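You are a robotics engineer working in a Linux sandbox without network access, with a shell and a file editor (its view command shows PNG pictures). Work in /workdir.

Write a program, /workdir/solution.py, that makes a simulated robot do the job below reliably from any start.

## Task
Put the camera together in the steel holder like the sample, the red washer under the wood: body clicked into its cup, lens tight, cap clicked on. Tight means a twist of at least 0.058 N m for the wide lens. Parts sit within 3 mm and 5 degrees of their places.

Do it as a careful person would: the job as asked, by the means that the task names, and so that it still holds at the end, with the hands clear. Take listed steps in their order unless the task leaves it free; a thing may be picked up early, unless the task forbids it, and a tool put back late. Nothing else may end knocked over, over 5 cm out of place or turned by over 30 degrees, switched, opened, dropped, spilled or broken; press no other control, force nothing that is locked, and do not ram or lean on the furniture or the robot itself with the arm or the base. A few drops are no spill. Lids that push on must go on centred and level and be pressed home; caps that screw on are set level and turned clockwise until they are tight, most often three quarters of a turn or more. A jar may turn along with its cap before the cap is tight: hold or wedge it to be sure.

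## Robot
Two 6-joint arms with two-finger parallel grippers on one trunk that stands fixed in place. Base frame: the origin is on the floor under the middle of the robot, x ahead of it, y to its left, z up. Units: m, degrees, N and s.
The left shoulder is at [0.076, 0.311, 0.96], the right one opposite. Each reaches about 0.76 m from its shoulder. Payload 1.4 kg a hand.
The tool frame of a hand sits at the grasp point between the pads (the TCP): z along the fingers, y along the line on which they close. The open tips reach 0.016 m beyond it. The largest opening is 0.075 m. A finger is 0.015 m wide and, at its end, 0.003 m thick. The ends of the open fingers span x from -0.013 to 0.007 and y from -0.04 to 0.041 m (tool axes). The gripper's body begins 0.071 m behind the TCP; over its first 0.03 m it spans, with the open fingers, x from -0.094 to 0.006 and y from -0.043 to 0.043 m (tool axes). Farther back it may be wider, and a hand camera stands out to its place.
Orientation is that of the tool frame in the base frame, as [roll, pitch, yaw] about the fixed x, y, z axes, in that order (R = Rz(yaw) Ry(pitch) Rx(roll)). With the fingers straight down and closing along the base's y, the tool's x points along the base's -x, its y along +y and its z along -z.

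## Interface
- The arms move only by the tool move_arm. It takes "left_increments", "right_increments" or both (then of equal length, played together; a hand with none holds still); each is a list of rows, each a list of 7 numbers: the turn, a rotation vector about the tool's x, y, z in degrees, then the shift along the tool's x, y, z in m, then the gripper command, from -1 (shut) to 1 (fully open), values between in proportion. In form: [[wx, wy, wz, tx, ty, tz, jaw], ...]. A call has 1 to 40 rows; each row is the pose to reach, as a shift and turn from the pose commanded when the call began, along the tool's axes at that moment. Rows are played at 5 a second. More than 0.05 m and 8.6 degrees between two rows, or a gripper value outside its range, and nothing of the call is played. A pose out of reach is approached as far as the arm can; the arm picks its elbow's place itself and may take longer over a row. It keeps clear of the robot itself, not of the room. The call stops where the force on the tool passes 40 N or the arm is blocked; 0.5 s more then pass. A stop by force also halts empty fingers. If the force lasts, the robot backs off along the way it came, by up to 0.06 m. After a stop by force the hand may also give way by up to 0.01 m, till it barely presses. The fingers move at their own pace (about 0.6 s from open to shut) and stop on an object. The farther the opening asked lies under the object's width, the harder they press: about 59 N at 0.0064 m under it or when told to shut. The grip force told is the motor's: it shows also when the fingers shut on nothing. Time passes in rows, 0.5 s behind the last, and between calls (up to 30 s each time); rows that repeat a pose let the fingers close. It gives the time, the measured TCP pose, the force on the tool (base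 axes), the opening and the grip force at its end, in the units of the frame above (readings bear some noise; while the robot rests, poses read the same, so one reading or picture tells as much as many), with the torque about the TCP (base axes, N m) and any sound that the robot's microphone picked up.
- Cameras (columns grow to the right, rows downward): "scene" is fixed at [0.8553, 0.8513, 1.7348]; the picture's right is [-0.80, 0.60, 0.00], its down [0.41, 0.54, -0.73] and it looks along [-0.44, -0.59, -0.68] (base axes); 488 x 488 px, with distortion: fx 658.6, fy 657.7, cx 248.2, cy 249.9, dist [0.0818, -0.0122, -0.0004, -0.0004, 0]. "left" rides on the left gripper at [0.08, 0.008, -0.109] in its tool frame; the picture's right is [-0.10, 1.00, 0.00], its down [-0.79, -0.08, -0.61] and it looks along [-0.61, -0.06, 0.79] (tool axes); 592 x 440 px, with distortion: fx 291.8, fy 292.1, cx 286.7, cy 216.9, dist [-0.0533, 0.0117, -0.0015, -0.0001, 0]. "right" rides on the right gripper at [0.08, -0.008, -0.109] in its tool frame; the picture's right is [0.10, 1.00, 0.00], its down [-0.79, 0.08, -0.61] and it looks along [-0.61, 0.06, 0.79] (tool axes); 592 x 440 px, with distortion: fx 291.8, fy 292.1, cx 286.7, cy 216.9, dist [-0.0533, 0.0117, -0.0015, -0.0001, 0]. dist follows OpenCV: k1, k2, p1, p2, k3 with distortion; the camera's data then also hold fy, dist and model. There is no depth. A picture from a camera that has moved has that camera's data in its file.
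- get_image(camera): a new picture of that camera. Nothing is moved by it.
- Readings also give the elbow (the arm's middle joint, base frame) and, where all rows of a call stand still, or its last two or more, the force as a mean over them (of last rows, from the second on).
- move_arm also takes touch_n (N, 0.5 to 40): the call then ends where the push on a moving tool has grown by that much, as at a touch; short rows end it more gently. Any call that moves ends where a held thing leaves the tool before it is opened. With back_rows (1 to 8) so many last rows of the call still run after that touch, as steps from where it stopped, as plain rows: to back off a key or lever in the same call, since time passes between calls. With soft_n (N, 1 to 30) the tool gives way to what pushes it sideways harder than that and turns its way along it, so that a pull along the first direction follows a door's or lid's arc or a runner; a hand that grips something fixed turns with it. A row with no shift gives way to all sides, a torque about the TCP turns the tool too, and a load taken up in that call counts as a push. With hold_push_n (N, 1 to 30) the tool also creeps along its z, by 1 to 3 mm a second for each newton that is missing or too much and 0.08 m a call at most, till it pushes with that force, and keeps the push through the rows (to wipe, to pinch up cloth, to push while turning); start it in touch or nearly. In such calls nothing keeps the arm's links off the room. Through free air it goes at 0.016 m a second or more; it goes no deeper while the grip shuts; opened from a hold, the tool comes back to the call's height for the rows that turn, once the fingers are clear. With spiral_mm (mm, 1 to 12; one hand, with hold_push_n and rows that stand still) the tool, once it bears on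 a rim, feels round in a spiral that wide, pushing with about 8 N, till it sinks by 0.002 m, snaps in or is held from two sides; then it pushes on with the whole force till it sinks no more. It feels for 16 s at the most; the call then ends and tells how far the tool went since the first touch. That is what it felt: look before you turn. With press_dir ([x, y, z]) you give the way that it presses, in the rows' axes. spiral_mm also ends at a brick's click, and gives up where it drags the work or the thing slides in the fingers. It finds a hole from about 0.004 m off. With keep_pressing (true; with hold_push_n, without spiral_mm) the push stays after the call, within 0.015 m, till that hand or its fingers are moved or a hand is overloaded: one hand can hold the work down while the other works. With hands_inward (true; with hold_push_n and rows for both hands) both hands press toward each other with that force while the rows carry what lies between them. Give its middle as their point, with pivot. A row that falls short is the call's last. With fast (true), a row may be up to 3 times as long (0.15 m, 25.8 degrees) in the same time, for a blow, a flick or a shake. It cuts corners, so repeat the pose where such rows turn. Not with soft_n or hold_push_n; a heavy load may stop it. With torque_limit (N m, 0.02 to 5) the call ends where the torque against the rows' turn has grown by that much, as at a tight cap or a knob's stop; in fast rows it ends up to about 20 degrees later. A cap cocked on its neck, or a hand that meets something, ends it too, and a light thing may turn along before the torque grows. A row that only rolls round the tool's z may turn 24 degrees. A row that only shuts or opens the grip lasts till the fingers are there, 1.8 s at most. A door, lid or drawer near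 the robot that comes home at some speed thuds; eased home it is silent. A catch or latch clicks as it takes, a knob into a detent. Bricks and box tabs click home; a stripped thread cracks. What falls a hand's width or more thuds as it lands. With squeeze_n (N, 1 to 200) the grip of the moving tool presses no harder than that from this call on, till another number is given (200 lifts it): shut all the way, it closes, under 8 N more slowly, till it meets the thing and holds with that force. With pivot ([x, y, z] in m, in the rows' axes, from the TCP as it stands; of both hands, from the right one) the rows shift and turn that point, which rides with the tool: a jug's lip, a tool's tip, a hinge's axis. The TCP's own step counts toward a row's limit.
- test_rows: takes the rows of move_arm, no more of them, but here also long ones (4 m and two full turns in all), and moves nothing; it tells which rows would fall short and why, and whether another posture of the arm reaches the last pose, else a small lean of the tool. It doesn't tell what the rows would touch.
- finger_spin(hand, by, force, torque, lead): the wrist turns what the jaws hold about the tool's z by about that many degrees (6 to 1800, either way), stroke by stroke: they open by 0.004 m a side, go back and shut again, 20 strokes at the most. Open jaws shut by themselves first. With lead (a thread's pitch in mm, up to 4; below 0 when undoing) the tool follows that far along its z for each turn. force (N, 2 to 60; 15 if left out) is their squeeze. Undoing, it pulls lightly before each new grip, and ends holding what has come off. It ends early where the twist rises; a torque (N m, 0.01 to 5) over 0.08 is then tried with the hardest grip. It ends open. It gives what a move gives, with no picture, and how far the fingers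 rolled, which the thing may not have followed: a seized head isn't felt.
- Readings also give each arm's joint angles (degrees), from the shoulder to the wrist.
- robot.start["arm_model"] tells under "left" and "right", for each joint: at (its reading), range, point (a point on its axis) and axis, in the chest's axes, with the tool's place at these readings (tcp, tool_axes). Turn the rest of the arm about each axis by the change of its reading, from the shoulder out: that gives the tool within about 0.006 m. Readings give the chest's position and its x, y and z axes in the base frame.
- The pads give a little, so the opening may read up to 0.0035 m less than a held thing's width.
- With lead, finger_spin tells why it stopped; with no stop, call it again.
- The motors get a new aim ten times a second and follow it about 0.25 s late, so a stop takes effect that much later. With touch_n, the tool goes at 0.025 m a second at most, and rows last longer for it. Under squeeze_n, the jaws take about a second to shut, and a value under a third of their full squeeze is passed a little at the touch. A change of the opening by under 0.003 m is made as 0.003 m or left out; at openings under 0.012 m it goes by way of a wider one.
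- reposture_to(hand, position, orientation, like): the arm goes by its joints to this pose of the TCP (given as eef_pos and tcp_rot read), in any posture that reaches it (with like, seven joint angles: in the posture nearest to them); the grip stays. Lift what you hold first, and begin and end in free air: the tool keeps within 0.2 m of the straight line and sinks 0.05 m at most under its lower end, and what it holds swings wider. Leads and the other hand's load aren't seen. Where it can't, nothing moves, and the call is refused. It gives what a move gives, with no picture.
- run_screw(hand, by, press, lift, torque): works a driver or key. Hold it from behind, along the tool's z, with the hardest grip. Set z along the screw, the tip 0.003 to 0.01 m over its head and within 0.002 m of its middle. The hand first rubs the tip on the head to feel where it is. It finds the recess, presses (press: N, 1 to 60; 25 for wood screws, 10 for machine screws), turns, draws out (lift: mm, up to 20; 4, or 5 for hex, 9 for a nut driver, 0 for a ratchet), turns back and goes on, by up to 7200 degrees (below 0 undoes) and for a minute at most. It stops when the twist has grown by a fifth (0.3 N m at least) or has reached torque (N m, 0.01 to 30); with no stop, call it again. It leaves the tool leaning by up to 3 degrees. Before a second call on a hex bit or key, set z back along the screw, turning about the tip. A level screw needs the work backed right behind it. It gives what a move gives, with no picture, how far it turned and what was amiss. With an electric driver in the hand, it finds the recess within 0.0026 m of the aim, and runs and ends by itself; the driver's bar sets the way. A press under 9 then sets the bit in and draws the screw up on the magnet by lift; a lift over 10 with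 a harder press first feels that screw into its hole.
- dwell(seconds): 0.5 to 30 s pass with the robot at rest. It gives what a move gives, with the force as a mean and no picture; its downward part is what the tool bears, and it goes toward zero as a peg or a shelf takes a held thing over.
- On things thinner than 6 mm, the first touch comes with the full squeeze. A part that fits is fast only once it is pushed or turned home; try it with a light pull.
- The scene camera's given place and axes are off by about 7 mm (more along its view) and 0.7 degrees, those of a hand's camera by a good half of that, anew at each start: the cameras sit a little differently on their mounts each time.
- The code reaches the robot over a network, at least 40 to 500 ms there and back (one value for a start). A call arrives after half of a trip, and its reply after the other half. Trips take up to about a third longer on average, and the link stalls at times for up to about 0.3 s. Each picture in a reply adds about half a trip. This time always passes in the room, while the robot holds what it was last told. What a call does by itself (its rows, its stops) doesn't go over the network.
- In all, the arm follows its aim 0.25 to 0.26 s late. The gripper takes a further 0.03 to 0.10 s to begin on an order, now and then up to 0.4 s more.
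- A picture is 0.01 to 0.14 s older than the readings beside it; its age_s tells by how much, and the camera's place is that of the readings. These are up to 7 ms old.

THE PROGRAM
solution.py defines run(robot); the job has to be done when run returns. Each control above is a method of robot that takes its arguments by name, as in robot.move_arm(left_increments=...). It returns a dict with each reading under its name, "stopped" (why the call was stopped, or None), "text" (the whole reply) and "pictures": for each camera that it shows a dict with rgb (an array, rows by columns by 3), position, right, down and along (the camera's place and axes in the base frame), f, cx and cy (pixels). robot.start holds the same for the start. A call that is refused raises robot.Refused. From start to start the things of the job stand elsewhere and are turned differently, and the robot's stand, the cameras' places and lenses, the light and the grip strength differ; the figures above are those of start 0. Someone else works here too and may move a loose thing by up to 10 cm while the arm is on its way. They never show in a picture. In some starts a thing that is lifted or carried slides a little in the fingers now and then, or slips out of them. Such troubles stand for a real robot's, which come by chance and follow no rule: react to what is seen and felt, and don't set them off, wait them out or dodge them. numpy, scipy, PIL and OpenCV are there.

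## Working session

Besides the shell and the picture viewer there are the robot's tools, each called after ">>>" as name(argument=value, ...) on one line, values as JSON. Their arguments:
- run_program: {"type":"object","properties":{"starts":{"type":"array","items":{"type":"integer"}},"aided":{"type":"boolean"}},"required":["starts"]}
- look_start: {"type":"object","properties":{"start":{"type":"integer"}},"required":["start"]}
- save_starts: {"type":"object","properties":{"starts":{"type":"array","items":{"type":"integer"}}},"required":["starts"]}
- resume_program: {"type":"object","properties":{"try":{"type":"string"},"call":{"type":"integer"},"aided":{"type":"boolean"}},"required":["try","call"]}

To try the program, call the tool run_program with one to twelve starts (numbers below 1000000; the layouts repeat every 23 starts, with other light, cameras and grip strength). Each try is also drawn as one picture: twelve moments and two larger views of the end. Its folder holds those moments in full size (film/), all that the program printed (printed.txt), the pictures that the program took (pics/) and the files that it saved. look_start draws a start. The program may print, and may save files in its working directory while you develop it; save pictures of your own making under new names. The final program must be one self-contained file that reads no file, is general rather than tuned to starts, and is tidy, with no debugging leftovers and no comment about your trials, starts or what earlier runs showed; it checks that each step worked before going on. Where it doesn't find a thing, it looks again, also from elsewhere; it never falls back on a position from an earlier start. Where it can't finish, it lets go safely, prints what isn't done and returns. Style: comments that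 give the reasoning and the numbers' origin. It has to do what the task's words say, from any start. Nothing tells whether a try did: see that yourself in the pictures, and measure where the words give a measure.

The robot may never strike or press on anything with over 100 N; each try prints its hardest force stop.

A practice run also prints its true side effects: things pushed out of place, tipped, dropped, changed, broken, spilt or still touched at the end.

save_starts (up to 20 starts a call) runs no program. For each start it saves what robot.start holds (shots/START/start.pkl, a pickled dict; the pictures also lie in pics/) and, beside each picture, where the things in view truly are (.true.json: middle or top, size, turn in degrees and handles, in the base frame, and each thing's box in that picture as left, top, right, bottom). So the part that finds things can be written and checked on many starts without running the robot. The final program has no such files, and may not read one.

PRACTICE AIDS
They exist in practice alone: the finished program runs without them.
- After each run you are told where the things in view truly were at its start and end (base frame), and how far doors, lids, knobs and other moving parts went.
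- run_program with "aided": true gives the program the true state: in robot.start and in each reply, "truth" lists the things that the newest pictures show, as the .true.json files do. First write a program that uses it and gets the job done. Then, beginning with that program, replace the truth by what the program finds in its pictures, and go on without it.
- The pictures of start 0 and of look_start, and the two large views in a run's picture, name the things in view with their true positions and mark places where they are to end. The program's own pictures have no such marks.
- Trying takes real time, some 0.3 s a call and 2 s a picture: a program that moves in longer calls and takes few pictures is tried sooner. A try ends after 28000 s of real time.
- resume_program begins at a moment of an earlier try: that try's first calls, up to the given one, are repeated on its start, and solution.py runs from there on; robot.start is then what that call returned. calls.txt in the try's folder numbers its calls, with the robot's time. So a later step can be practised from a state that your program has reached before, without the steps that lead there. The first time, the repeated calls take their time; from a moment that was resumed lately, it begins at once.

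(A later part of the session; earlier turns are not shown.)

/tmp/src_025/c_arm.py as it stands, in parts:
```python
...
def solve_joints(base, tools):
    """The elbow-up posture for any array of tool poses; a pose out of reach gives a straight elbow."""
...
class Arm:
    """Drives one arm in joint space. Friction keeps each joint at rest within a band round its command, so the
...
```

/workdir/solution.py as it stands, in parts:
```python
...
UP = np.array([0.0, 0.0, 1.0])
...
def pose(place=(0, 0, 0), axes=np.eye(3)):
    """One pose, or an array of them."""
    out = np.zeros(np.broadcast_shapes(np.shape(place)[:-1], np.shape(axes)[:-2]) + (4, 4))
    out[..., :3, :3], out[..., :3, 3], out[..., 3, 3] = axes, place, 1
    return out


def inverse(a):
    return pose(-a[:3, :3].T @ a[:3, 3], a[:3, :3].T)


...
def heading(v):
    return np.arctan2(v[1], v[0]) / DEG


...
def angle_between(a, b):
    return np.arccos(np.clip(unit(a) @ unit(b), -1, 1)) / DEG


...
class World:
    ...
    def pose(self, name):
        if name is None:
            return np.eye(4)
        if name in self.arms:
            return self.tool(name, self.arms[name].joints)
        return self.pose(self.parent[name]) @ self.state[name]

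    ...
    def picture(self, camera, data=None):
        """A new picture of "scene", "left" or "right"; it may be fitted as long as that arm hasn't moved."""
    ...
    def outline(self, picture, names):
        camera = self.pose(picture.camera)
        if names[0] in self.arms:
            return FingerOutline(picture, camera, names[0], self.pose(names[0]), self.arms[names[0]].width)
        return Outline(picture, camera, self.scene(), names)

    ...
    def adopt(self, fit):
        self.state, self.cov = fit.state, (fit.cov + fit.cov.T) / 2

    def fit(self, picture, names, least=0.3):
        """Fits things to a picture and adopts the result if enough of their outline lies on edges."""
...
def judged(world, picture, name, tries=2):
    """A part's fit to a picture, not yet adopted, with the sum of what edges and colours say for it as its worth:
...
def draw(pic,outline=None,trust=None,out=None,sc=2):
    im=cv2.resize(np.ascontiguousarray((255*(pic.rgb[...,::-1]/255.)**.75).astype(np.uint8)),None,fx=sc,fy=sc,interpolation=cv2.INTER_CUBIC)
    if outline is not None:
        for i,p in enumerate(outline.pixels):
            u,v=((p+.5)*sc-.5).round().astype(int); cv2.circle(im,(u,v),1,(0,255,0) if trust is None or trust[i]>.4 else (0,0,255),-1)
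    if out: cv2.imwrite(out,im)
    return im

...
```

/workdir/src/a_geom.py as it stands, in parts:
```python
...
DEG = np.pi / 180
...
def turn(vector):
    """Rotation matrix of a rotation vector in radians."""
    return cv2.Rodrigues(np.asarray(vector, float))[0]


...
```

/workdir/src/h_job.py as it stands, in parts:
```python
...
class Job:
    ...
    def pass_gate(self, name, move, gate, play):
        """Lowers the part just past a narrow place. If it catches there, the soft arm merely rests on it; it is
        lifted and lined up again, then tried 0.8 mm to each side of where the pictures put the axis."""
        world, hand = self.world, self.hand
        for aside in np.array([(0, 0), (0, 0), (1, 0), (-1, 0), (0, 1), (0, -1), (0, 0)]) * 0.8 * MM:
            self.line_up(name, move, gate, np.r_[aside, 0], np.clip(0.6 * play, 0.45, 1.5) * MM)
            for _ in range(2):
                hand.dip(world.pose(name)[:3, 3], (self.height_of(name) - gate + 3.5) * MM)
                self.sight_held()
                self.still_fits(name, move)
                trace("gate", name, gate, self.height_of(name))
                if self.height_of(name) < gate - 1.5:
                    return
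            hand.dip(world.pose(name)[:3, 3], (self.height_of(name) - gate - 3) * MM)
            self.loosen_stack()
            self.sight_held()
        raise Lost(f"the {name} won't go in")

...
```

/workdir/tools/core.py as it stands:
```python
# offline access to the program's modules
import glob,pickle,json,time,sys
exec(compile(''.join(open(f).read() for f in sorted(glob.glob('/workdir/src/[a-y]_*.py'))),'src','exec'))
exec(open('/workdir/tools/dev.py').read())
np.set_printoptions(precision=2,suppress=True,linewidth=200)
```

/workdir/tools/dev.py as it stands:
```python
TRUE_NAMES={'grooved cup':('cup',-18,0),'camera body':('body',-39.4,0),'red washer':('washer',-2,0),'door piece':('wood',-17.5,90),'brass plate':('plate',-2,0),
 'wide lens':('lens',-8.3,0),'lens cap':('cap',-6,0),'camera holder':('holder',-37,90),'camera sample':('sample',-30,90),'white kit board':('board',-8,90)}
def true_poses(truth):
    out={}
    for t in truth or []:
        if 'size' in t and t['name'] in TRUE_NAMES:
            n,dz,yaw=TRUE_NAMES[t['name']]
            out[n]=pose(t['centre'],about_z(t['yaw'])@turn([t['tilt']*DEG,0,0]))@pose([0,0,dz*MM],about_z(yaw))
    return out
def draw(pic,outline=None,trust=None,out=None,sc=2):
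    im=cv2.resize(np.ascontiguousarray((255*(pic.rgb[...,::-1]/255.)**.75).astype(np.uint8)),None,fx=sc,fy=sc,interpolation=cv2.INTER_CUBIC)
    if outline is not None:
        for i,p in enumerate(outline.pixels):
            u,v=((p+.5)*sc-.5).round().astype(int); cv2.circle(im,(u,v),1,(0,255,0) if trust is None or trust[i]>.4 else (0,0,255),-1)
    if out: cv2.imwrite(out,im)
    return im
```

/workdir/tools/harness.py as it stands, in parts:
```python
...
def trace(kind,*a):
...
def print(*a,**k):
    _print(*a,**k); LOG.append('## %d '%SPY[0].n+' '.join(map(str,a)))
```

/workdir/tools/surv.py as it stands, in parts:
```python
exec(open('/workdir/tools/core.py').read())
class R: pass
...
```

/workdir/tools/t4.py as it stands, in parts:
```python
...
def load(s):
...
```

```bash
cd /workdir; grep -v " held \| side " runs/026_start2/trace.txt | cut -c1-150 | head -50
```

```text
15 plan cup left final c1.0 w31 take(h22 l40) put(h-0 l40)
17 take cup [w1.46 s0.70 i1.00] T: -176.0 22.0 0.0 t0 y-14 E: -175.2 23.1 0.1 t1 y1
19 take cup [w1.44 s0.69 i1.00] T: -176.0 22.0 0.0 t0 y-14 E: -175.7 22.0 0.3 t1 y1
21 take cup [w1.47 s0.72 i1.00] T: -176.0 22.0 0.0 t0 y-14 E: -176.3 21.8 0.6 t1 y1
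25 watch -3.7 82.0
43 gate cup 53 51.6 T: 0.4 0.5 51.0 t2 y-37 E: -0.7 0.6 51.6 t2 y0
46 gate cup 53 50.9 T: 0.4 0.5 50.0 t2 y-37 E: -0.8 0.6 50.9 t2 y0
56 gate cup 24.3 22.1 T: 0.2 0.3 22.0 t1 y-37 E: -0.5 0.2 22.1 t1 y0
60 inspect cup [w1.62] [-0.2  0.3  0.5 -0.1  0.   0. ] T: 0.0 0.0 12.0 t0 y-37
60 plan body right final c5.0 w16 take(h114 l24) put(h10 l75)
65 take body [w1.58 s0.74 i1.00] T: -148.1 58.2 18.8 t97 y48 E: -147.0 59.0 19.2 t97 y48
67 take body [w1.55 s0.73 i1.00] T: -148.1 58.2 18.8 t97 y48 E: -147.4 59.1 19.0 t97 y48
69 take body [w1.43 s0.70 i1.00] T: -148.1 58.2 18.8 t97 y48 E: -147.5 59.4 18.5 t97 y48
## 70 body: the fingers didn't close on the body
73 plan body right final c4.2 w16 take(h113 l23) put(h10 l75)
75 take body [w1.59 s0.74 i1.00] T: -148.5 58.7 18.8 t97 y49 E: -147.2 59.1 18.3 t96 y48
77 take body [w1.50 s0.70 i1.00] T: -148.5 58.7 18.8 t97 y49 E: -147.4 59.9 18.3 t96 y48
79 take body [w1.38 s0.65 i0.99] T: -148.5 58.7 18.8 t97 y49 E: -147.4 60.1 18.1 t96 y48
## 83 body: the fingers didn't close on the body
86 plan body right final c7.4 w16 take(h114 l23) put(h10 l75)
88 take body [w1.57 s0.74 i1.00] T: -149.0 58.1 18.8 t97 y50 E: -147.5 60.0 18.1 t96 y48
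90 take body [w1.53 s0.72 i1.00] T: -149.0 58.1 18.8 t97 y50 E: -147.6 59.9 18.0 t96 y49
92 take body [w1.45 s0.70 i0.99] T: -149.0 58.1 18.8 t97 y50 E: -147.7 59.9 18.0 t96 y49
## 94 body: the fingers didn't close on the body
97 plan body right final c7.2 w16 take(h98 l42) put(h30 l65)
99 take body [w1.41 s0.63 i1.00] T: -149.9 54.5 18.8 t97 y51 E: -147.7 60.2 17.9 t96 y49
101 take body [w1.32 s0.61 i1.00] T: -149.9 54.5 18.8 t97 y51 E: -147.3 60.9 17.9 t97 y49
103 take body [w1.35 s0.60 i1.00] T: -150.8 54.5 18.8 t97 y53 E: -147.4 60.8 18.0 t97 y49
## 109 body: the body can't be made out between the fingers
111 plan body right final c0.2 w14 take(h100 l45) put(h30 l65)
113 watch 31.7 -60.3
## 115 body: the body can't be made out between the fingers
120 inspect body [w0.51] T: 188.8 -35.5 10.8 t97 y-164
207 plan body None
## 207 STUCK there is no way to take the body from where it lies
END cup 0.0 0.0 12.0 t0 y-37
END body 188.8 -35.5 10.8 t97 y-164
END washer -119.5 201.9 7.0 t0 y-89
END wood -129.2 -106.3 -0.5 t0 y11
END plate -24.6 208.6 7.0 t0 y-89
END lens -3.8 275.0 -0.3 t0 y174
END cap -107.6 148.1 0.0 t0 y-1
## 209 done 1 calls 209
```

```bash
cd /workdir; cat > tools/lg.py <<'E'
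# lg.py run from to : compact list of calls
import pickle,sys,numpy as np
L=pickle.load(open('/workdir/runs/%s/log.pkl'%sys.argv[1],'rb'))
n0=0
import os,re
t=open('/workdir/runs/%s/trace.txt'%sys.argv[1]).read()
if len(sys.argv)>4: n0=int(sys.argv[4])
for i,(n,k,o,c) in enumerate(L):
    i+=1+n0
    if not int(sys.argv[2])<=i<=int(sys.argv[3]): continue
    if n=='get_image': print(i,'pic',k['camera']); continue
    s=k.get('hand') or ('left' if 'left_increments' in k else 'right')
    rows=k.get(s+'_increments',[])
    print(i,n[:4],s[0],len(rows),'jaw%.2f'%rows[-1][6] if rows else '',{a:b for a,b in k.items() if a in('squeeze_n','torque_limit')} or '','w%.1f'%(o[s+'_width']*1e3),'g%.0f'%o[s+'_gripper_force'],np.round(np.array(o[s+'_eef_pos'])*1e3,1),o[s+'_joint angles'],(o['stopped'] or '')[:60])
E
python3 tools/lg.py 026_start2 69 71; python3 tools/lg.py 026_start2 104 119; grep "^1[01][0-9] " runs/026_start2/trace.txt | cut -c1-150; grep "^2[0-2][0-9] " runs/026_start3/trace.txt | cut -c1-150; tail -3 runs/024*/printed.txt
```

```text
69 pic right
70 move r 2 jaw-1.00 {'squeeze_n': 50} w21.7 g45 [458.8  28.5 782.5] [27.4, 66.1, 0.0, 55.5, 53.3, 64.7, 69.7] 
71 move r 2 jaw-1.00  w21.7 g46 [458.8  28.6 782.4] [27.4, 66.1, 0.0, 55.5, 53.3, 64.7, 69.7] 
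104 move r 17 jaw-0.19  w28.8 g0 [461.   24.4 790.9] [22.7, 61.8, 0.0, 72.9, 29.5, 45.5, 63.8] 
105 move r 14 jaw-0.19  w31.5 g0 [460.8  25.7 788.6] [23.1, 61.8, 0.0, 72.6, 29.7, 47.0, 62.8] 
106 move r 13 jaw-0.19  w31.5 g0 [461.3  25.3 790.4] [22.8, 62.0, 0.0, 72.5, 29.6, 45.7, 62.9] 
107 move r 2 jaw-1.00 {'squeeze_n': 50} w14.5 g42 [462.1  26.5 788.6] [22.8, 62.3, 0.0, 72.6, 28.6, 45.3, 62.8] 
108 move r 14 jaw-1.00  w14.3 g39 [460.2  25.4 807.7] [22.8, 59.9, 0.0, 72.5, 31.9, 45.2, 62.6] 
109 pic right
110 move r 2 jaw-1.00  w14.3 g39 [460.2  25.4 807.8] [22.8, 59.9, 0.0, 72.5, 31.9, 45.3, 62.6] 
111 move r 12 jaw-1.00  w14.3 g39 [459.6  25.8 812.4] [22.9, 59.3, 0.0, 72.4, 32.5, 45.3, 62.5] 
112 move r 21 jaw-1.00  w14.5 g40 [501.9  35.2 866.9] [27.9, 41.2, 0.0, 89.4, 4.0, 66.4, 34.3] 
113 move r 21 jaw-1.00  w14.3 g38 [533.8  12.4 897.4] [33.8, 32.5, 0.0, 109.5, -30.6, 91.6, 1.6] 
114 move l 34 jaw1.00  w74.7 g0 [491.3 114.4 931.9] [16.3, 20.6, 0.0, 98.7, 23.8, 62.1, -33.1] 
115 pic right
116 move r 2 jaw-1.00  w0.0 g44 [534.   11.9 897.7] [33.7, 32.5, 0.0, 109.5, -30.4, 91.6, 1.5] stopped in row 2 (right hand): the held thing left the tool;
117 move r 2 jaw-0.43  w22.0 g0 [534.   11.8 897.4] [33.7, 32.5, 0.0, 109.5, -30.5, 91.6, 1.6] 
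118 move r 14 jaw-0.43  w22.0 g0 [524.1   6.8 934.8] [33.9, 25.9, 0.0, 110.1, -24.7, 91.9, 1.6] 
119 repo r 0   w22.0 g0 [523.6   7.8 934.3] [34.0, 25.9, 0.0, 110.1, -24.6, 91.9, 1.6] 
101 take body [w1.32 s0.61 i1.00] T: -149.9 54.5 18.8 t97 y51 E: -147.3 60.9 17.9 t97 y49
103 take body [w1.35 s0.60 i1.00] T: -150.8 54.5 18.8 t97 y53 E: -147.4 60.8 18.0 t97 y49
109 held body [w0.99 s0.20 i0.93] [w1.04 s0.24 i0.93] T: -143.9 70.2 34.8 t97 y46 E: -143.7 64.6 39.8 t98 y51
111 plan body right final c0.2 w14 take(h100 l45) put(h30 l65)
113 watch 31.7 -60.3
115 held body [w0.74 s0.19 i0.92] [w0.79 s0.25 i0.93] T: -6.0 10.9 48.9 t7 y91 E: -4.9 4.8 53.8 t0 y91
202 take wood [w1.43 s0.67 i0.99] T: -122.0 -150.0 -0.5 t0 y0 E: -122.5 -151.1 0.1 t0 y-0
204 take wood [w1.54 s0.74 i0.97] T: -122.0 -150.0 -0.5 t0 y0 E: -122.4 -151.3 0.3 t0 y0
206 take wood [w1.57 s0.69 i0.84] T: -122.0 -150.0 -0.5 t0 y0 E: -122.5 -150.4 0.5 t0 y0
210 held wood [w1.63 s0.74 i0.78] [w1.64 s0.75 i0.78] T: -123.0 -149.0 22.5 t0 y0 E: -123.7 -150.4 22.9 t1 y0
211 watch -92.3 2.0
214 held wood [w1.69 s0.75 i0.78] [w1.68 s0.75 i0.78] T: 0.3 1.0 117.5 t1 y-0 E: 0.3 0.1 121.5 t3 y0
215 side wood [w0.98 s0.20 i0.64] T: 0.3 1.0 117.5 t1 y-0 E: 0.5 0.3 121.7 t3 y0
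218 held wood [w1.68 s0.75 i0.78] [w1.68 s0.75 i0.78] T: 1.2 0.0 102.5 t4 y-0 E: 0.6 -0.3 106.2 t1 y-0
219 side wood [w0.98 s0.22 i0.64] T: 1.2 0.0 102.5 t4 y-0 E: 0.7 -0.1 106.2 t1 y-0
221 held wood [w1.72 s0.78 i0.78] [w1.72 s0.78 i0.78] T: 0.2 0.0 93.5 t4 y-0 E: -1.0 0.3 97.9 t1 y-0
222 side wood [w0.97 s0.18 i0.63] T: 0.2 0.0 93.5 t4 y-0 E: -0.9 0.3 97.9 t1 y-0
222 gate wood 104 97.9 T: 0.2 0.0 93.5 t4 y-0 E: -0.9 0.3 97.9 t1 y-0
225 held wood [w1.71 s0.78 i0.78] [w1.71 s0.78 i0.78] T: 2.2 1.0 87.5 t4 y-0 E: 1.5 0.4 91.3 t0 y0
226 side wood [w0.99 s0.21 i0.61] T: 2.2 1.0 87.5 t4 y-0 E: 1.5 0.4 91.3 t0 y0
228 held wood [w1.70 s0.78 i0.78] [w1.70 s0.78 i0.78] T: 1.2 0.0 84.5 t4 y-0 E: 0.2 0.0 88.9 t0 y0
229 side wood [w0.97 s0.21 i0.61] T: 1.2 0.0 84.5 t4 y-0 E: 0.2 0.1 88.9 t0 y0
229 gate wood 87.5 88.9 T: 1.2 0.0 84.5 t4 y-0 E: 0.2 0.1 88.9 t0 y0
49.42003970434869
4 None dz [ 0.5  0.2 -0.2] f [-3.6 -1.6 -1.2] cap xyz [  0.  -1. 106.] tilt 0.0 yaw -85 [555.  10.] heard: snap
cap xyz [  0.  -1. 106.] tilt 0.0 yaw -85 | cap xyz [ -0.4  -0.2 106.7] tilt 0.7 yaw 0 lens xyz [ 0.  -1.  95.7] tilt 0.0 yaw -33
```

View /workdir/runs/026_start2/film.png

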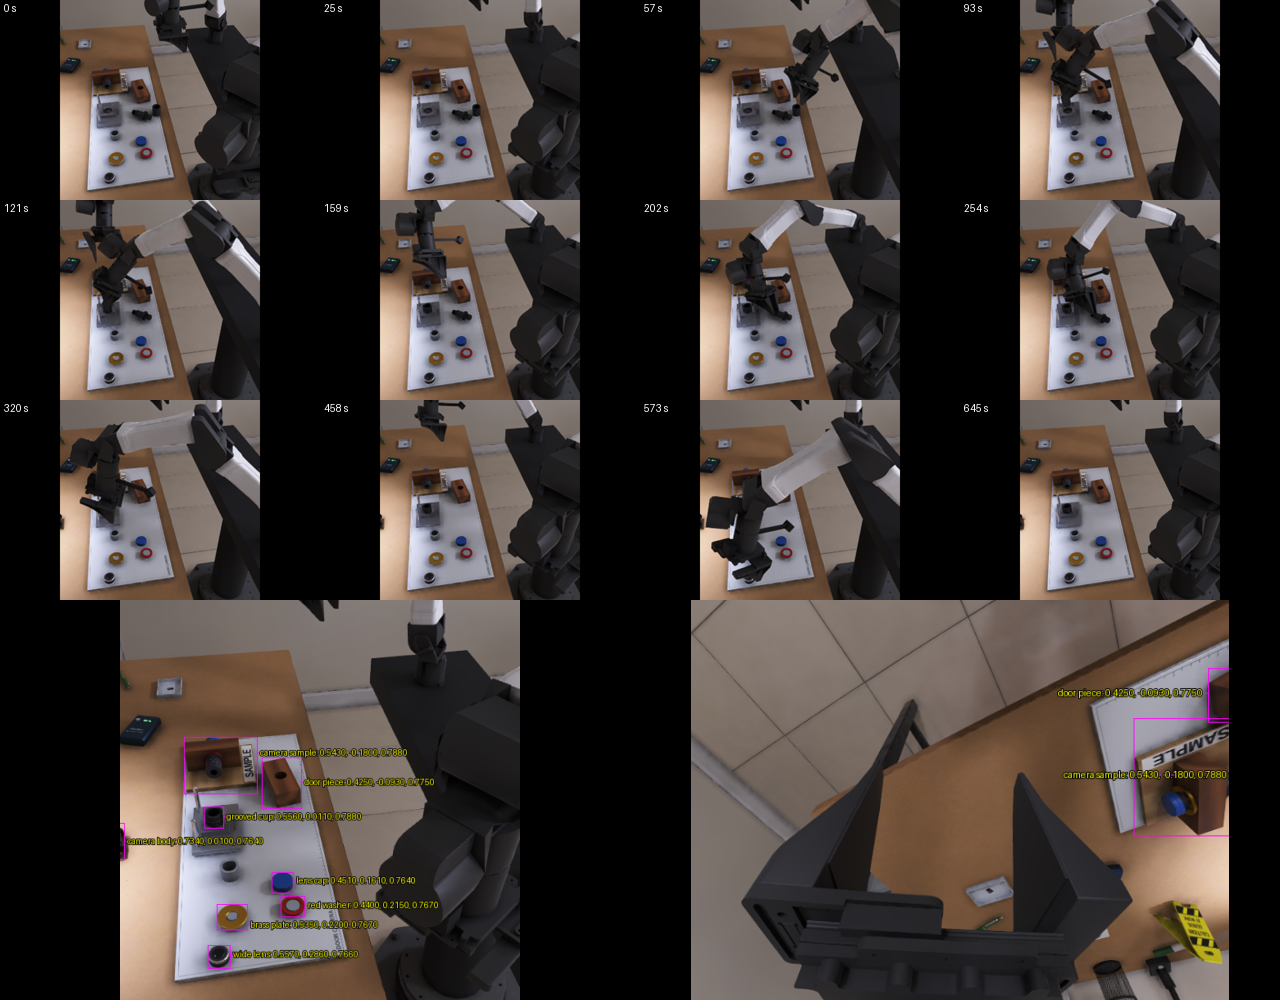

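```bash
cd /workdir; cat runs/024*/printed.txt | cut -c1-200; sed -n '/^def body/,$p' runs/024*/solution.py | grep -v CHECKPOINT= | cut -c1-220 | head -40
cat > tools/snap.py <<'E'
# load a run's snapshots: S=Snaps('026_start3'); job,T,pic=S.at(call)
exec(open('/workdir/tools/core.py').read())
exec(open('/workdir/src/h_job.py').read()) if 'Job' not in globals() else None
import io,os
class _U(pickle.Unpickler):
    def persistent_load(s,k): return None if k=='spy' else globals()[k]
class Snaps:
    def __init__(s,run):
        s.d='/workdir/runs/'+run; s.S=pickle.load(open(s.d+'/snaps.pkl','rb'))
        f=sorted((x for x in os.listdir(s.d+'/pics') if x.endswith('.png')),key=lambda x:int(x.split('_')[0]))
        s.files=f[len(f)-len(s.S):]; s.calls=[x[0] for x in s.S]
    def at(s,n):
        i=s.calls.index(n); _,cam,data,b=s.S[i]
        assert cam in s.files[i],(cam,s.files[i])
        job,T,_,_=_U(io.BytesIO(b)).load()
        data=dict(data,rgb=cv2.imread(s.d+'/pics/'+s.files[i])[...,::-1])
        return job,T,cam,data
    def look(s,n):
        job,T,cam,data=s.at(n); w=job.world
        w.robot=SimpleNamespace(get_image=lambda camera:{'pictures':{camera:data}})
        pic=job.hands[cam].look() if cam!='scene' else w.picture('scene')
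        return job,T,pic
def rel(T,a,b='holder'):
    r=inverse(T[b])@T[a]
    return '%s %s t%.1f y%.0f'%(a,' '.join('%.1f'%v for v in r[:3,3]*1e3),angle_between(r[:3,2],UP),heading(r[:3,0]))
def est(job,a,b='holder'): return rel({a:job.world.pose(a),b:job.world.pose(b)},a,b)
def show(job,pic,names,fit=None,box=None,sc=2):
    w=job.world
    o=fit.outline if fit is not None and hasattr(fit,'outline') else w.outline(pic,names)
    im=draw(pic,o,fit.trust if fit is not None and hasattr(fit,'trust') else None,sc=sc)
    m=cv2.resize(pic.hidden,None,fx=sc,fy=sc,interpolation=cv2.INTER_NEAREST); im[cv2.morphologyEx(m,cv2.MORPH_GRADIENT,np.ones((2,2),np.uint8))>0]=(255,255,0)
    if box is None:
        c=o.pixels.mean(0); box=np.r_[c-[140,100],c+[140,100]]
    x0,y0,x1,y1=(np.array(box)*sc).astype(int); im=np.pad(im,((400,400),(400,400),(0,0)))[y0+400:y0+400+int(round((box[3]-box[1])*sc)),x0+400:x0+400+int(round((box[2]-box[0])*sc))]
    return np.ascontiguousarray(im[::-1,::-1])
def sheet(ims,cols,out='/workdir/view/a.png'):
    ims=list(ims)+[np.zeros_like(ims[0])]*(-len(ims)%cols)
    cv2.imwrite(out,np.vstack([np.hstack(ims[i:i+cols]) for i in range(0,len(ims),cols)]))
E
export OMP_NUM_THREADS=1; cat > /tmp/a.py <<'E'
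exec(open('/workdir/tools/snap.py').read())
S=Snaps('026_start3'); ims=[]
for n in (210,214,215,222):
    job,T,pic=S.look(n); f=judged(job.world,pic,'wood'); ims.append(show(job,pic,['wood'],f)); job.world.adopt(f); print(n,f.score,rel(T,'wood'),est(job,'wood'))
sheet(ims,2)
E
python3 /tmp/a.py
```

```text
15 0.09 15.1 k 19 tq 0.11 0.04 [-0.5 -0.2 -0.3] lens xyz [ 0.  -1.  95.7] tilt 0.0 yaw -29 est z 96.6  yaw 90 
   !340 stopped in row 8 (left hand): the torque grew by the amount asked; the commanded pose is now the measured one
15 0.09 14.9 k 1 tq -0.02 -0.01 [-4.4  4.7 -3.5] lens xyz [ 0.  -1.  95.7] tilt 0.0 yaw -33 est z 96.4  yaw 90 
cap right True 5.2
  took cap: width 34.2
  align cap at 117: left 0.45
  align cap at 117: left 0.40
374 cap xyz [  0.  -1. 106.] tilt 0.0 yaw -85 | cap xyz [ -0.3  -0.1 106.6] tilt 0.3 yaw -0
   !380 heard: snap
49.42003970434869
4 None dz [ 0.5  0.2 -0.2] f [-3.6 -1.6 -1.2] cap xyz [  0.  -1. 106.] tilt 0.0 yaw -85 [555.  10.] heard: snap
cap xyz [  0.  -1. 106.] tilt 0.0 yaw -85 | cap xyz [ -0.4  -0.2 106.7] tilt 0.7 yaw 0 lens xyz [ 0.  -1.  95.7] tilt 0.0 yaw -33
def body(job,r):
    w=job.world
    p=plan_strokes(w); h=job.use(p.side)
    for lim in (.09,.09): stroke(job,r,h,p,15,lim,.012)
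    h.shift(.04*way_back(h.pose()),h.SLOW)
    n='cap'; job.install(n)
    r.get_image(camera='scene'); print(r.n,rel(r.T,n),'|',est(job,n)); save(job,r,n)
    h=job.hands[[s for s in SIDES if not job.hands[s].parked][0]]; a=h.arm
    h.fingers(0,squeeze_n=20)
    R=h.pose()[:3,:3]; top=carry(w.pose('cap'),[0,0,.0116]); tip=np.array([.006,0,.0155])
    g=pose(top-R@tip,R); h.line(shifted(g,.008*UP),h.SLOW*.6); h.look()
    g=pose(carry(w.pose('cap'),[0,0,.0116])-R@tip,R); h.settle(shifted(g,.003*UP),top,.8e-3); h.shift(-.003*UP,h.CREEP,free=False)
    h.look(); q0=a.joints.copy(); p0=h.pose(); print(angle_between(R[:,2],-UP))
    for F in (4,7,10,13,16,20,24):
        st=a.play([q0+a.band.mean(0)+a.bend(-UP*f) for f in [F/3,2*F/3,F,F,2*F/3,F/3,0,0]])
        r.get_image(camera='scene')
        print(F,st,'dz',(h.pose()[:3,3]-p0[:3,3])*1e3,'f',a.force,rel(r.T,n),r.T['holder'][:2,3]*1e3,a.sounds)
        if a.sounds: break
    h.shift(.04*way_back(h.pose()),h.SLOW); h.fingers(.05); h.look(); print(rel(r.T,n),'|',est(job,n),rel(r.T,'lens'))

210 0.6838508108096382 wood -123.0 -149.0 22.5 t0.0 y0 wood -123.6 -150.4 23.1 t0.7 y-0
214 0.7516515372682244 wood 0.3 1.0 117.5 t1.0 y-0 wood 0.4 0.2 121.6 t3.4 y0
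215 0.2029359808679531 wood 0.3 1.0 117.5 t1.0 y-0 wood 0.5 0.5 121.6 t3.4 y0
222 0.17964809793865713 wood 0.2 0.0 93.5 t4.0 y-0 wood -0.9 0.6 98.0 t1.0 y-0
```

View /workdir/view/a.png

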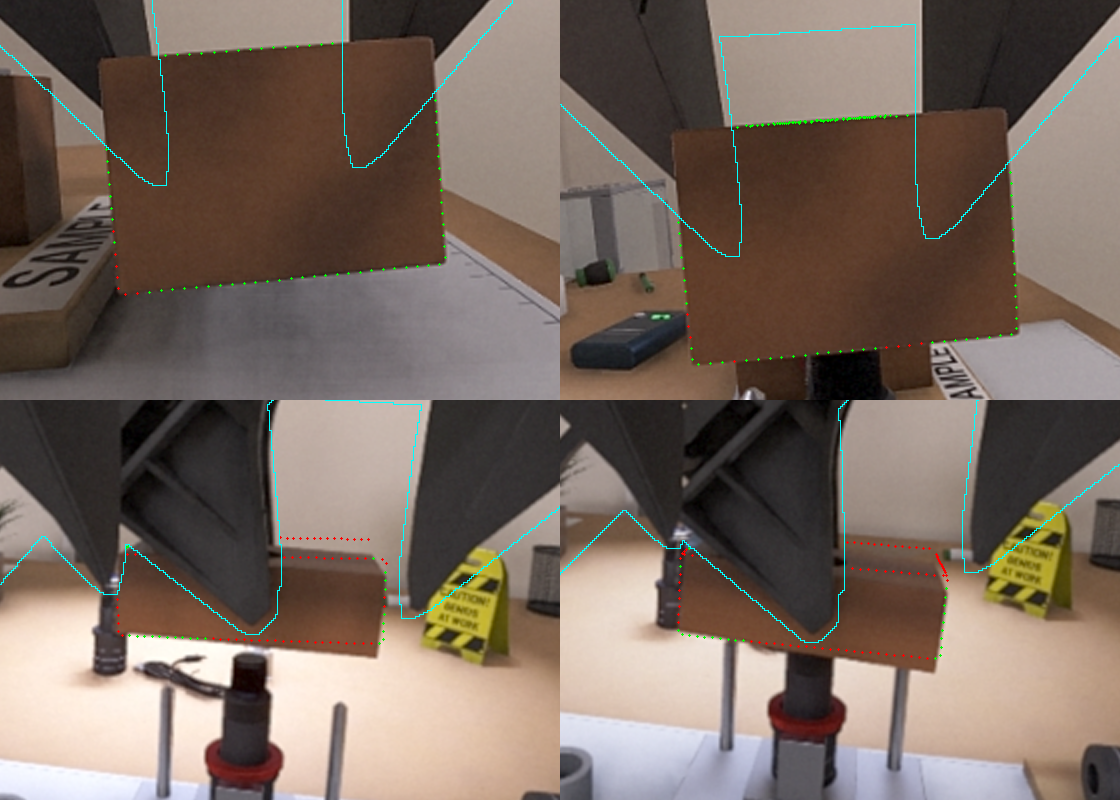

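```bash
cd /workdir; grep -v " held \| side \| take " runs/026_start13/trace.txt | cut -c1-130 | sed -n '1,200p' | awk '{ if ($2=="stroke") print substr($0,1,75); else print }'
```

```text
15 plan cup right final c0.7 w31 take(h96 l25) put(h-0 l25)
28 watch 4.6 -83.1
50 gate cup 53 50.1 T: -0.3 -1.0 49.0 t1 y81 E: -0.5 -0.5 50.1 t0 y0
94 gate cup 24.3 23.9 T: -0.9 1.2 25.0 t3 y79 E: 1.4 0.9 23.9 t2 y-1
97 gate cup 24.3 21.6 T: -0.9 1.2 23.0 t3 y79 E: 1.1 0.7 21.6 t2 y-1
101 inspect cup [w1.60] [-0.2 -0.3  0.9  0.3 -0.7 -0. ] T: 0.0 -1.0 12.0 t0 y77
101 plan body left final c1.3 w22 take(h-150 l24) put(h-10 l75)
115 watch -13.7 74.7
126 gate body 53 49.2 T: -1.7 -1.0 48.6 t1 y90 E: -1.3 0.3 49.2 t1 y89
136 gate body 47.5 42.7 T: -2.4 -1.0 42.6 t2 y90 E: -0.9 0.3 42.7 t2 y89
151 gate body 29.7 26.5 T: 0.0 0.0 26.6 t0 y90 E: -0.5 0.1 26.5 t1 y90
153 press 18
   !154 heard: snap
154 press 21
157 inspect body [w1.72] [ 0.1 -0.1 -1.   0.1  1.  -0. ] T: 1.0 0.0 25.6 t0 y90
157 plan washer right final c1.3 w38 take(h75 l49) put(h75 l50)
## 168 washer: the washer has slid in the fingers
170 plan washer right final c1.2 w36 take(h74 l49) put(h90 l51)
171 watch 95.9 6.9
184 gate washer 104 101.0 T: -1.0 -1.0 100.0 t1 y-74 E: -1.8 -0.6 101.0 t1 y90
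207 gate washer 87.5 86.1 T: 1.0 -1.0 86.0 t1 y-74 E: 0.8 -0.2 86.1 t1 y91
210 gate washer 87.5 86.0 T: 1.0 -1.0 86.0 t1 y-74 E: 0.6 -0.2 86.0 t1 y91
219 gate washer 87.5 84.2 T: 0.0 -1.0 84.0 t1 y-75 E: -0.4 -1.0 84.2 t1 y90
223 inspect washer [w1.62] [ 0.5 -0.2 -0.4 -0.   0.7 -0. ] T: 1.0 0.0 53.0 t0 y-74
223 plan wood left final c0.6 w50 take(h-105 l51) put(h-90 l50)
237 watch -93.6 -5.2
248 gate wood 104 99.3 T: 0.4 0.0 98.5 t2 y180 E: 0.5 0.7 99.3 t1 y1
267 gate wood 87.5 86.1 T: -0.6 -1.0 85.5 t2 y179 E: -0.6 -0.1 86.1 t1 y-0
270 gate wood 87.5 84.9 T: -1.6 0.0 84.5 t2 y179 E: -1.4 0.3 84.9 t2 y-0
282 gate wood 74 72.0 T: -1.6 0.0 70.5 t2 y179 E: -1.0 0.1 72.0 t1 y-1
286 inspect wood [w1.65] [-0.4 -0.2 -0.5 -0.2  0.1 -0.3] T: 0.0 -1.0 57.5 t0 y179
286 plan plate left final c2.2 w46 take(h53 l49) put(h-68 l50)
301 watch -70.5 24.8
321 gate plate 104 100.1 T: -1.0 -0.0 99.0 t1 y150 E: -0.2 -0.2 100.1 t1 y-67
325 inspect plate [w1.54] [ 0.2 -0.1 -0.4 -0.1  0.7  0. ] T: 0.0 0.0 92.0 t0 y150
325 plan lens left final c2.2 w30 take(h-63 l25) put(h-39 l25)
337 watch -42.1 54.7
358 gate lens 104 102.6 T: -0.1 -0.0 101.7 t1 y101 E: -0.0 -0.2 102.6 t1 y-38
361 gate lens 104 99.8 T: 0.0 0.0 98.7 t0 y101 E: -0.4 0.2 99.8 t0 y-37
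364 inspect lens [w1.70] [ 0.2  0.3 -0.2 -0.4 -0.1  0. ] T: 0.0 0.0 98.7 t0 y101
374 stroke 98.8 None T: 0.0 0.0 98.7 t0 y11 E: -0.6 -0.2 98.8 t0 y-1
380 stroke 98.7 None T: 0.0 1.0 97.7 t0 y-79 E: -0.6 0.4 98.7 t0 y-1
385 stroke 98.6 None T: 0.0 1.0 97.7 t0 y-169 E: -0.6 0.3 98.6 t0 y-1
391 stroke 98.5 None T: 0.0 1.0 97.7 t0 y102 E: -0.6 0.5 98.5 t0 y-1
399 stroke 98.4 None T: 0.0 1.0 97.7 t0 y11 E: -0.7 0.4 98.4 t0 y-1
406 stroke 98.2 None T: 0.0 1.0 97.7 t0 y-79 E: -0.5 0.6 98.2 t0 y-1
411 stroke 97.8 None T: 0.0 1.0 96.7 t0 y-169 E: -0.6 0.6 97.8 t0 y-1
416 stroke 97.5 None T: 0.0 1.0 96.7 t0 y101 E: -0.7 0.5 97.5 t0 y-1
421 stroke 97.5 None T: 0.0 0.0 96.7 t0 y12 E: -0.8 0.3 97.5 t0 y-1
429 stroke 97.4 None T: 0.0 -1.0 96.7 t0 y-74 E: -0.8 0.2 97.4 t0 y2
436 stroke 96.9 None T: 0.0 0.0 96.7 t0 y-163 E: -0.6 -0.7 96.9 t0 y0
444 stroke 96.7 None T: 0.0 0.0 96.7 t0 y109 E: -0.5 -0.4 96.7 t0 y-1
450 stroke 96.3 None T: 0.0 -1.0 95.7 t0 y53 E: -0.7 -0.8 96.3 t0 y2
   !470 stopped in row 7 (left hand): the torque grew by the amount asked; the commanded pose is now the measured one
471 stroke 96.5 stopped in row 7 (left hand): the torque grew by the amount
479 stroke 96.3 None T: 0.0 1.0 95.7 t0 y16 E: -0.4 0.3 96.3 t0 y-1
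486 stroke 96.4 None T: 0.0 0.0 95.7 t0 y15 E: -0.3 0.2 96.4 t0 y-0
492 stroke 96.3 None T: 0.0 0.0 95.7 t0 y14 E: -0.3 -0.2 96.3 t0 y-0
   !512 stopped in row 7 (left hand): the torque grew by the amount asked; the commanded pose is now the measured one
513 stroke 96.2 stopped in row 7 (left hand): the torque grew by the amount
   !519 stopped in row 12 (left hand): the torque grew by the amount asked; the commanded pose is now the measured one
520 stroke 96.2 stopped in row 12 (left hand): the torque grew by the amoun
523 lens 95.6 2 T: 0.0 0.0 95.7 t0 y15 E: 0.2 0.3 95.6 t0 y-1
523 plan cap right final c3.8 w35 take(h15 l25) put(h53 l24)
## 528 cap: the cap isn't where it was
535 plan cap right final c4.2 w35 take(h-39 l24) put(h60 l25)
547 watch 64.8 -23.1
593 gate cap 113 113.4 T: -0.0 2.1 112.0 t1 y11 E: -0.6 1.4 113.4 t3 y65
596 gate cap 113 111.9 T: -2.0 1.2 111.0 t2 y11 E: -2.5 0.3 111.9 t3 y65
```

```bash
cd /workdir; grep -v " held \| side \| take " runs/026_start8/trace.txt | cut -c1-170 | head -24; python3 tools/lg.py 026_start13 452 459
```

```text
13 plan cup right final c1.2 w31 take(h53 l45) put(h-0 l45)
26 watch 1.6 -91.1
51 gate cup 53 48.9 T: 0.0 0.3 48.0 t1 y-5 E: -0.7 -0.3 48.9 t1 y-0
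91 gate cup 24.3 20.9 T: 0.0 0.0 20.0 t0 y-3 E: -0.4 -0.2 20.9 t1 y2
95 inspect cup [w1.72] [-0.1  0.   0.4 -0.2 -0.3  0. ] T: 0.0 0.0 12.0 t0 y-3
95 plan body left final c2.1 w16 take(h-71 l22) put(h-0 l75)
## 104 body: the fingers didn't close on the body
107 plan body left final c2.5 w16 take(h-70 l22) put(h-0 l75)
## 116 body: the fingers didn't close on the body
119 plan body left final c2.4 w16 take(h-71 l22) put(h-0 l75)
## 127 body: the fingers didn't close on the body
130 plan body left final c2.2 w16 take(h-72 l22) put(h-0 l75)
## 137 body: the fingers didn't close on the body
140 plan body left final c2.9 w16 take(h-70 l22) put(h-0 l75)
## 149 body: the body has slid in the fingers
151 plan body left final c0.2 w16 take(h-68 l22) put(h-0 l74)
153 watch -3.2 85.2
167 gate body 53 52.2 T: -4.1 -0.1 52.7 t3 y93 E: -1.0 -0.4 52.2 t1 y90
170 gate body 53 52.1 T: -4.1 -0.1 52.7 t3 y93 E: -0.9 0.4 52.1 t1 y90
179 gate body 53 51.4 T: -3.1 -1.1 51.7 t3 y93 E: 0.2 -0.1 51.4 t2 y90
200 gate body 47.5 46.1 T: -3.1 -1.1 46.7 t3 y93 E: -0.0 -0.2 46.1 t1 y90
203 gate body 47.5 45.5 T: -3.1 -0.1 45.7 t3 y93 E: -0.2 0.2 45.5 t1 y90
247 gate body 29.7 27.3 T: 0.3 -0.0 27.6 t1 y91 E: -0.3 0.3 27.3 t2 y92
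249 press 18
452 pic left
453 move l 10 jaw0.06  w39.1 g0 [503.3   3.6 875.8] [35.3, 61.3, 0.0, 35.3, 69.2, 106.0, 48.6] 
454 move l 8 jaw0.06  w39.1 g0 [503.8   3.4 875.4] [35.3, 61.0, 0.0, 35.9, 68.7, 106.2, 48.6] 
455 move l 9 jaw0.06  w39.1 g0 [504.9   4.  875.2] [35.3, 60.9, 0.0, 36.3, 68.3, 106.3, 48.2] 
456 move l 2 jaw-1.00 {'squeeze_n': 20} w28.8 g16 [504.1   4.9 875.3] [35.3, 61.1, 0.0, 35.9, 68.8, 106.5, 48.1] 
457 move l 32 jaw-1.00 {'torque_limit': 0.08} w10.9 g0 [509.5  -2.  877.4] [32.4, 59.8, 0.0, 38.1, 64.3, 75.6, -40.7] stopped in row 30 (left hand): the held thing left the tool;
458 move l 2 jaw0.06  w40.0 g0 [509.3  -3.6 878.3] [32.6, 59.8, 0.0, 38.0, 64.2, 75.5, -40.6] 
459 move l 2 jaw0.06  w40.0 g0 [509.3  -3.6 878.3] [32.6, 59.8, 0.0, 38.0, 64.2, 75.5, -40.6] 
```

```bash
cd /workdir; export OMP_NUM_THREADS=1; cat > /tmp/a.py <<'E'
exec(open('/workdir/tools/core.py').read())
for run in ('026_start13','026_start3'):
    L=pickle.load(open('/workdir/runs/%s/log.pkl'%run,'rb'))
    for i,(n,k,o,c) in enumerate(L):
        if 'torque_limit' in k:
            s='left' if 'left_increments' in k else 'right'
            a=Arm(SimpleNamespace(start=o),s); p=L[i-1][2]
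            rows=np.array(k[s+'_increments']); cmd=c[s]@pose(rows[-2,3:6],turn(rows[-2,:3]*DEG))
            lead=solve_joints(a.base,cmd)-a.joints
            print(i+1,len(rows),'lead',lead,'tq',np.array(p[s+'_wrist_torque']),np.array(o[s+'_wrist_torque']),'g',o[s+'_gripper_force'],(o['stopped'] or '')[11:40])
E
python3 /tmp/a.py; grep "would meet" runs/026_start8/trace.txt | head -2 | cut -c1-260;  grep -v " held \| side \| take \|out of reach" runs/026_start8/trace.txt | cut -c1-170 | tail -12
```

```text
373 32 lead [ 0.32  0.78 -0.4   0.71 -0.19 -0.58] tq [-0.06 -0.03 -0.02] [-0.05 -0.03  0.07] g 15.8 
379 32 lead [ 0.36 -0.09  0.6   0.08 -0.25 -0.59] tq [-0.06 -0.1  -0.04] [0.03 0.01 0.02] g 16.3 
384 32 lead [ 0.37 -0.03  0.72  0.08 -0.23 -0.63] tq [-0.09 -0.12  0.02] [ 0.01  0.04 -0.03] g 15.8 
390 32 lead [ 0.45 -0.01  1.22 -0.49 -0.21 -0.63] tq [-0.02 -0.02 -0.01] [0.01 0.1  0.  ] g 16.4 
398 32 lead [ 0.34  0.29  0.48  0.12 -0.2  -0.89] tq [0.03 0.09 0.  ] [-0.05 -0.07  0.05] g 16.2 
405 32 lead [ 0.42  0.81  0.08  0.42 -0.28 -0.71] tq [-0.01  0.06  0.02] [-0.06  0.04  0.  ] g 16.2 
410 32 lead [ 0.41  0.32  0.22  0.38 -0.39 -0.66] tq [-0.06 -0.1  -0.04] [-0.02 -0.08  0.  ] g 16.7 
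415 32 lead [ 0.51  0.04  1.05 -0.17 -0.13 -0.61] tq [-0.01 -0.07  0.05] [-0.06 -0.08 -0.07] g 15.7 
420 32 lead [ 0.4  -0.02  1.09 -0.22 -0.66 -0.69] tq [ 0.04  0.15 -0.01] [ 0.   -0.03  0.02] g 16.1 
428 32 lead [ 0.44  0.54  1.41 -0.05  0.51 -0.92] tq [-0.02  0.08  0.  ] [-0.04 -0.02 -0.02] g 16.4 
435 32 lead [ 0.27  0.67 -0.19  0.76 -0.26 -0.99] tq [ 0.01  0.04 -0.03] [-0.09 -0.11  0.03] g 15.8 
443 32 lead [ 0.34  0.6   0.39  0.42 -0.38 -1.12] tq [-0.03 -0.01 -0.03] [ 0.   -0.05  0.05] g 16.6 
449 32 lead [ 0.47  1.17  0.13  0.34 -0.43 -1.29] tq [0.03 0.03 0.04] [0.01 0.08 0.02] g 17.4 
457 32 lead [ 0.63  0.76  0.67  1.81  1.21 -0.65] tq [-0.03 -0.02  0.03] [ 0.03 -0.02  0.03] g 0.3 row 30 (left hand): the held 
470 32 lead [  3.01   0.23   1.39  -1.16 -27.76 -84.92] tq [-0.04 -0.01 -0.02] [ 0.   -0.03  0.05] g 16.0 row 7 (left hand): the torque
478 32 lead [ 0.29  0.47  0.85 -0.47 -0.35 -2.06] tq [-0.01 -0.02  0.03] [-0.01 -0.06  0.16] g 18.7 
485 32 lead [ 0.52 -0.02  1.26  0.09 -0.03 -1.79] tq [ 0.   -0.06  0.04] [0.07 0.11 0.13] g 16.6 
491 32 lead [ 0.35 -0.06  1.37 -0.62 -0.44 -1.48] tq [-0.02  0.05 -0.02] [0.03 0.07 0.12] g 17.0 
498 32 lead [  1.28   5.29  -7.95  11.71  -8.4  -28.04] tq [ 0.   -0.05  0.02] [-0.01 -0.06 -0.03] g 0.0 row 19 (left hand): the held 
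512 32 lead [  3.07  -0.01   1.15  -1.02 -28.02 -86.58] tq [-0.03  0.    0.  ] [-0.05 -0.03  0.  ] g 16.4 row 7 (left hand): the torque
519 32 lead [  2.36   3.8   -5.92   6.22 -22.12 -66.16] tq [-0.07 -0.07 -0.07] [-0.08 -0.03  0.  ] g 17.4 row 12 (left hand): the torqu
327 32 lead [ 0.44  0.46 -0.26  0.05 -0.6  -0.39] tq [-0.04 -0.01 -0.04] [ 0.01  0.13 -0.03] g 16.6 
333 32 lead [ 0.35  1.09 -0.42  0.39 -0.37 -0.76] tq [-0.05 -0.06  0.04] [0.04 0.03 0.  ] g 15.5 
341 32 lead [ 0.4   0.97 -1.12  1.07 -0.61 -0.53] tq [-0.05  0.09  0.01] [ 0.03 -0.01 -0.03] g 16.7 
346 32 lead [ 0.38  0.65 -0.8   0.71 -1.05 -0.72] tq [ 0.   -0.11  0.  ] [-0.01  0.02  0.09] g 16.9 
353 32 lead [ 0.41  1.1  -1.34  1.23 -0.75 -0.73] tq [0.01 0.04 0.01] [-0.06 -0.04  0.02] g 16.0 
361 32 lead [ 0.42  0.46 -0.12  0.17 -0.49 -0.67] tq [ 0.    0.02 -0.01] [-0.01 -0.03 -0.03] g 16.3 
369 32 lead [ 0.39  1.37 -0.81  0.89 -0.1  -1.  ] tq [-0.08 -0.02  0.01] [0.08 0.09 0.05] g 16.5 
377 32 lead [ 0.4   1.73 -1.43  1.28 -0.25 -0.95] tq [ 0.01 -0.01 -0.02] [-0.1  -0.02 -0.04] g 15.6 
383 32 lead [ 0.41  0.89 -0.88  0.88 -0.74 -0.66] tq [-0.05 -0.12  0.04] [ 0.07  0.04 -0.07] g 16.3 
389 32 lead [ 0.34  0.51 -0.23  0.58 -0.9  -0.94] tq [-0.06  0.01 -0.01] [-0.09 -0.06  0.02] g 16.5 
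394 32 lead [ 0.37  1.11 -1.47  1.43 -0.72 -0.72] tq [-0.05 -0.03 -0.01] [0.06 0.09 0.01] g 15.8 
400 32 lead [ 0.44  0.77 -0.77  0.9  -0.84 -0.91] tq [-0.03  0.05  0.01] [-0.07 -0.01  0.02] g 17.0 
405 32 lead [  8.02   9.85 -18.04  16.81 -41.19 -66.8 ] tq [-0.03  0.02 -0.02] [-0.04 -0.07 -0.05] g 15.9 row 12 (left hand): the torqu
413 32 lead [  5.61  11.25 -21.37  20.57 -29.17 -48.87] tq [0.   0.02 0.02] [-0.05 -0.1  -0.02] g 16.6 row 15 (left hand): the torqu
   !274 right hand out of reach, approached as far as the arm can: row 21 (row 21: the arm would meet the other arm; short by 0.001 m and 4.0 degrees)
   !275 right hand out of reach, approached as far as the arm can: row 1 (row 1: the arm would meet the other arm; short by 0.01 m and 4.0 degrees)
247 gate body 29.7 27.3 T: 0.3 -0.0 27.6 t1 y91 E: -0.3 0.3 27.3 t2 y92
249 press 18
   !250 heard: snap
250 press 21
253 inspect body [w1.52] [-1.   0.1  0.4 -0.2  0.6  0. ] T: 0.0 0.0 25.6 t0 y92
253 plan washer right final c1.6 w38 take(h7 l50) put(h90 l50)
267 watch 92.3 -1.2
## 271 washer: the washer has slid in the fingers
273 plan washer right final c6.2 w37 take(h89 l49) put(h-34 l51)
275 watch 38.2 -51.2
366 gate washer 104 137.0 T: -7.2 -14.3 135.3 t32 y-51 E: -9.9 -16.1 137.0 t32 y47
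369 gate washer 104 138.3 T: -7.2 -14.3 136.3 t32 y-51 E: -9.5 -15.6 138.3 t32 y47
```

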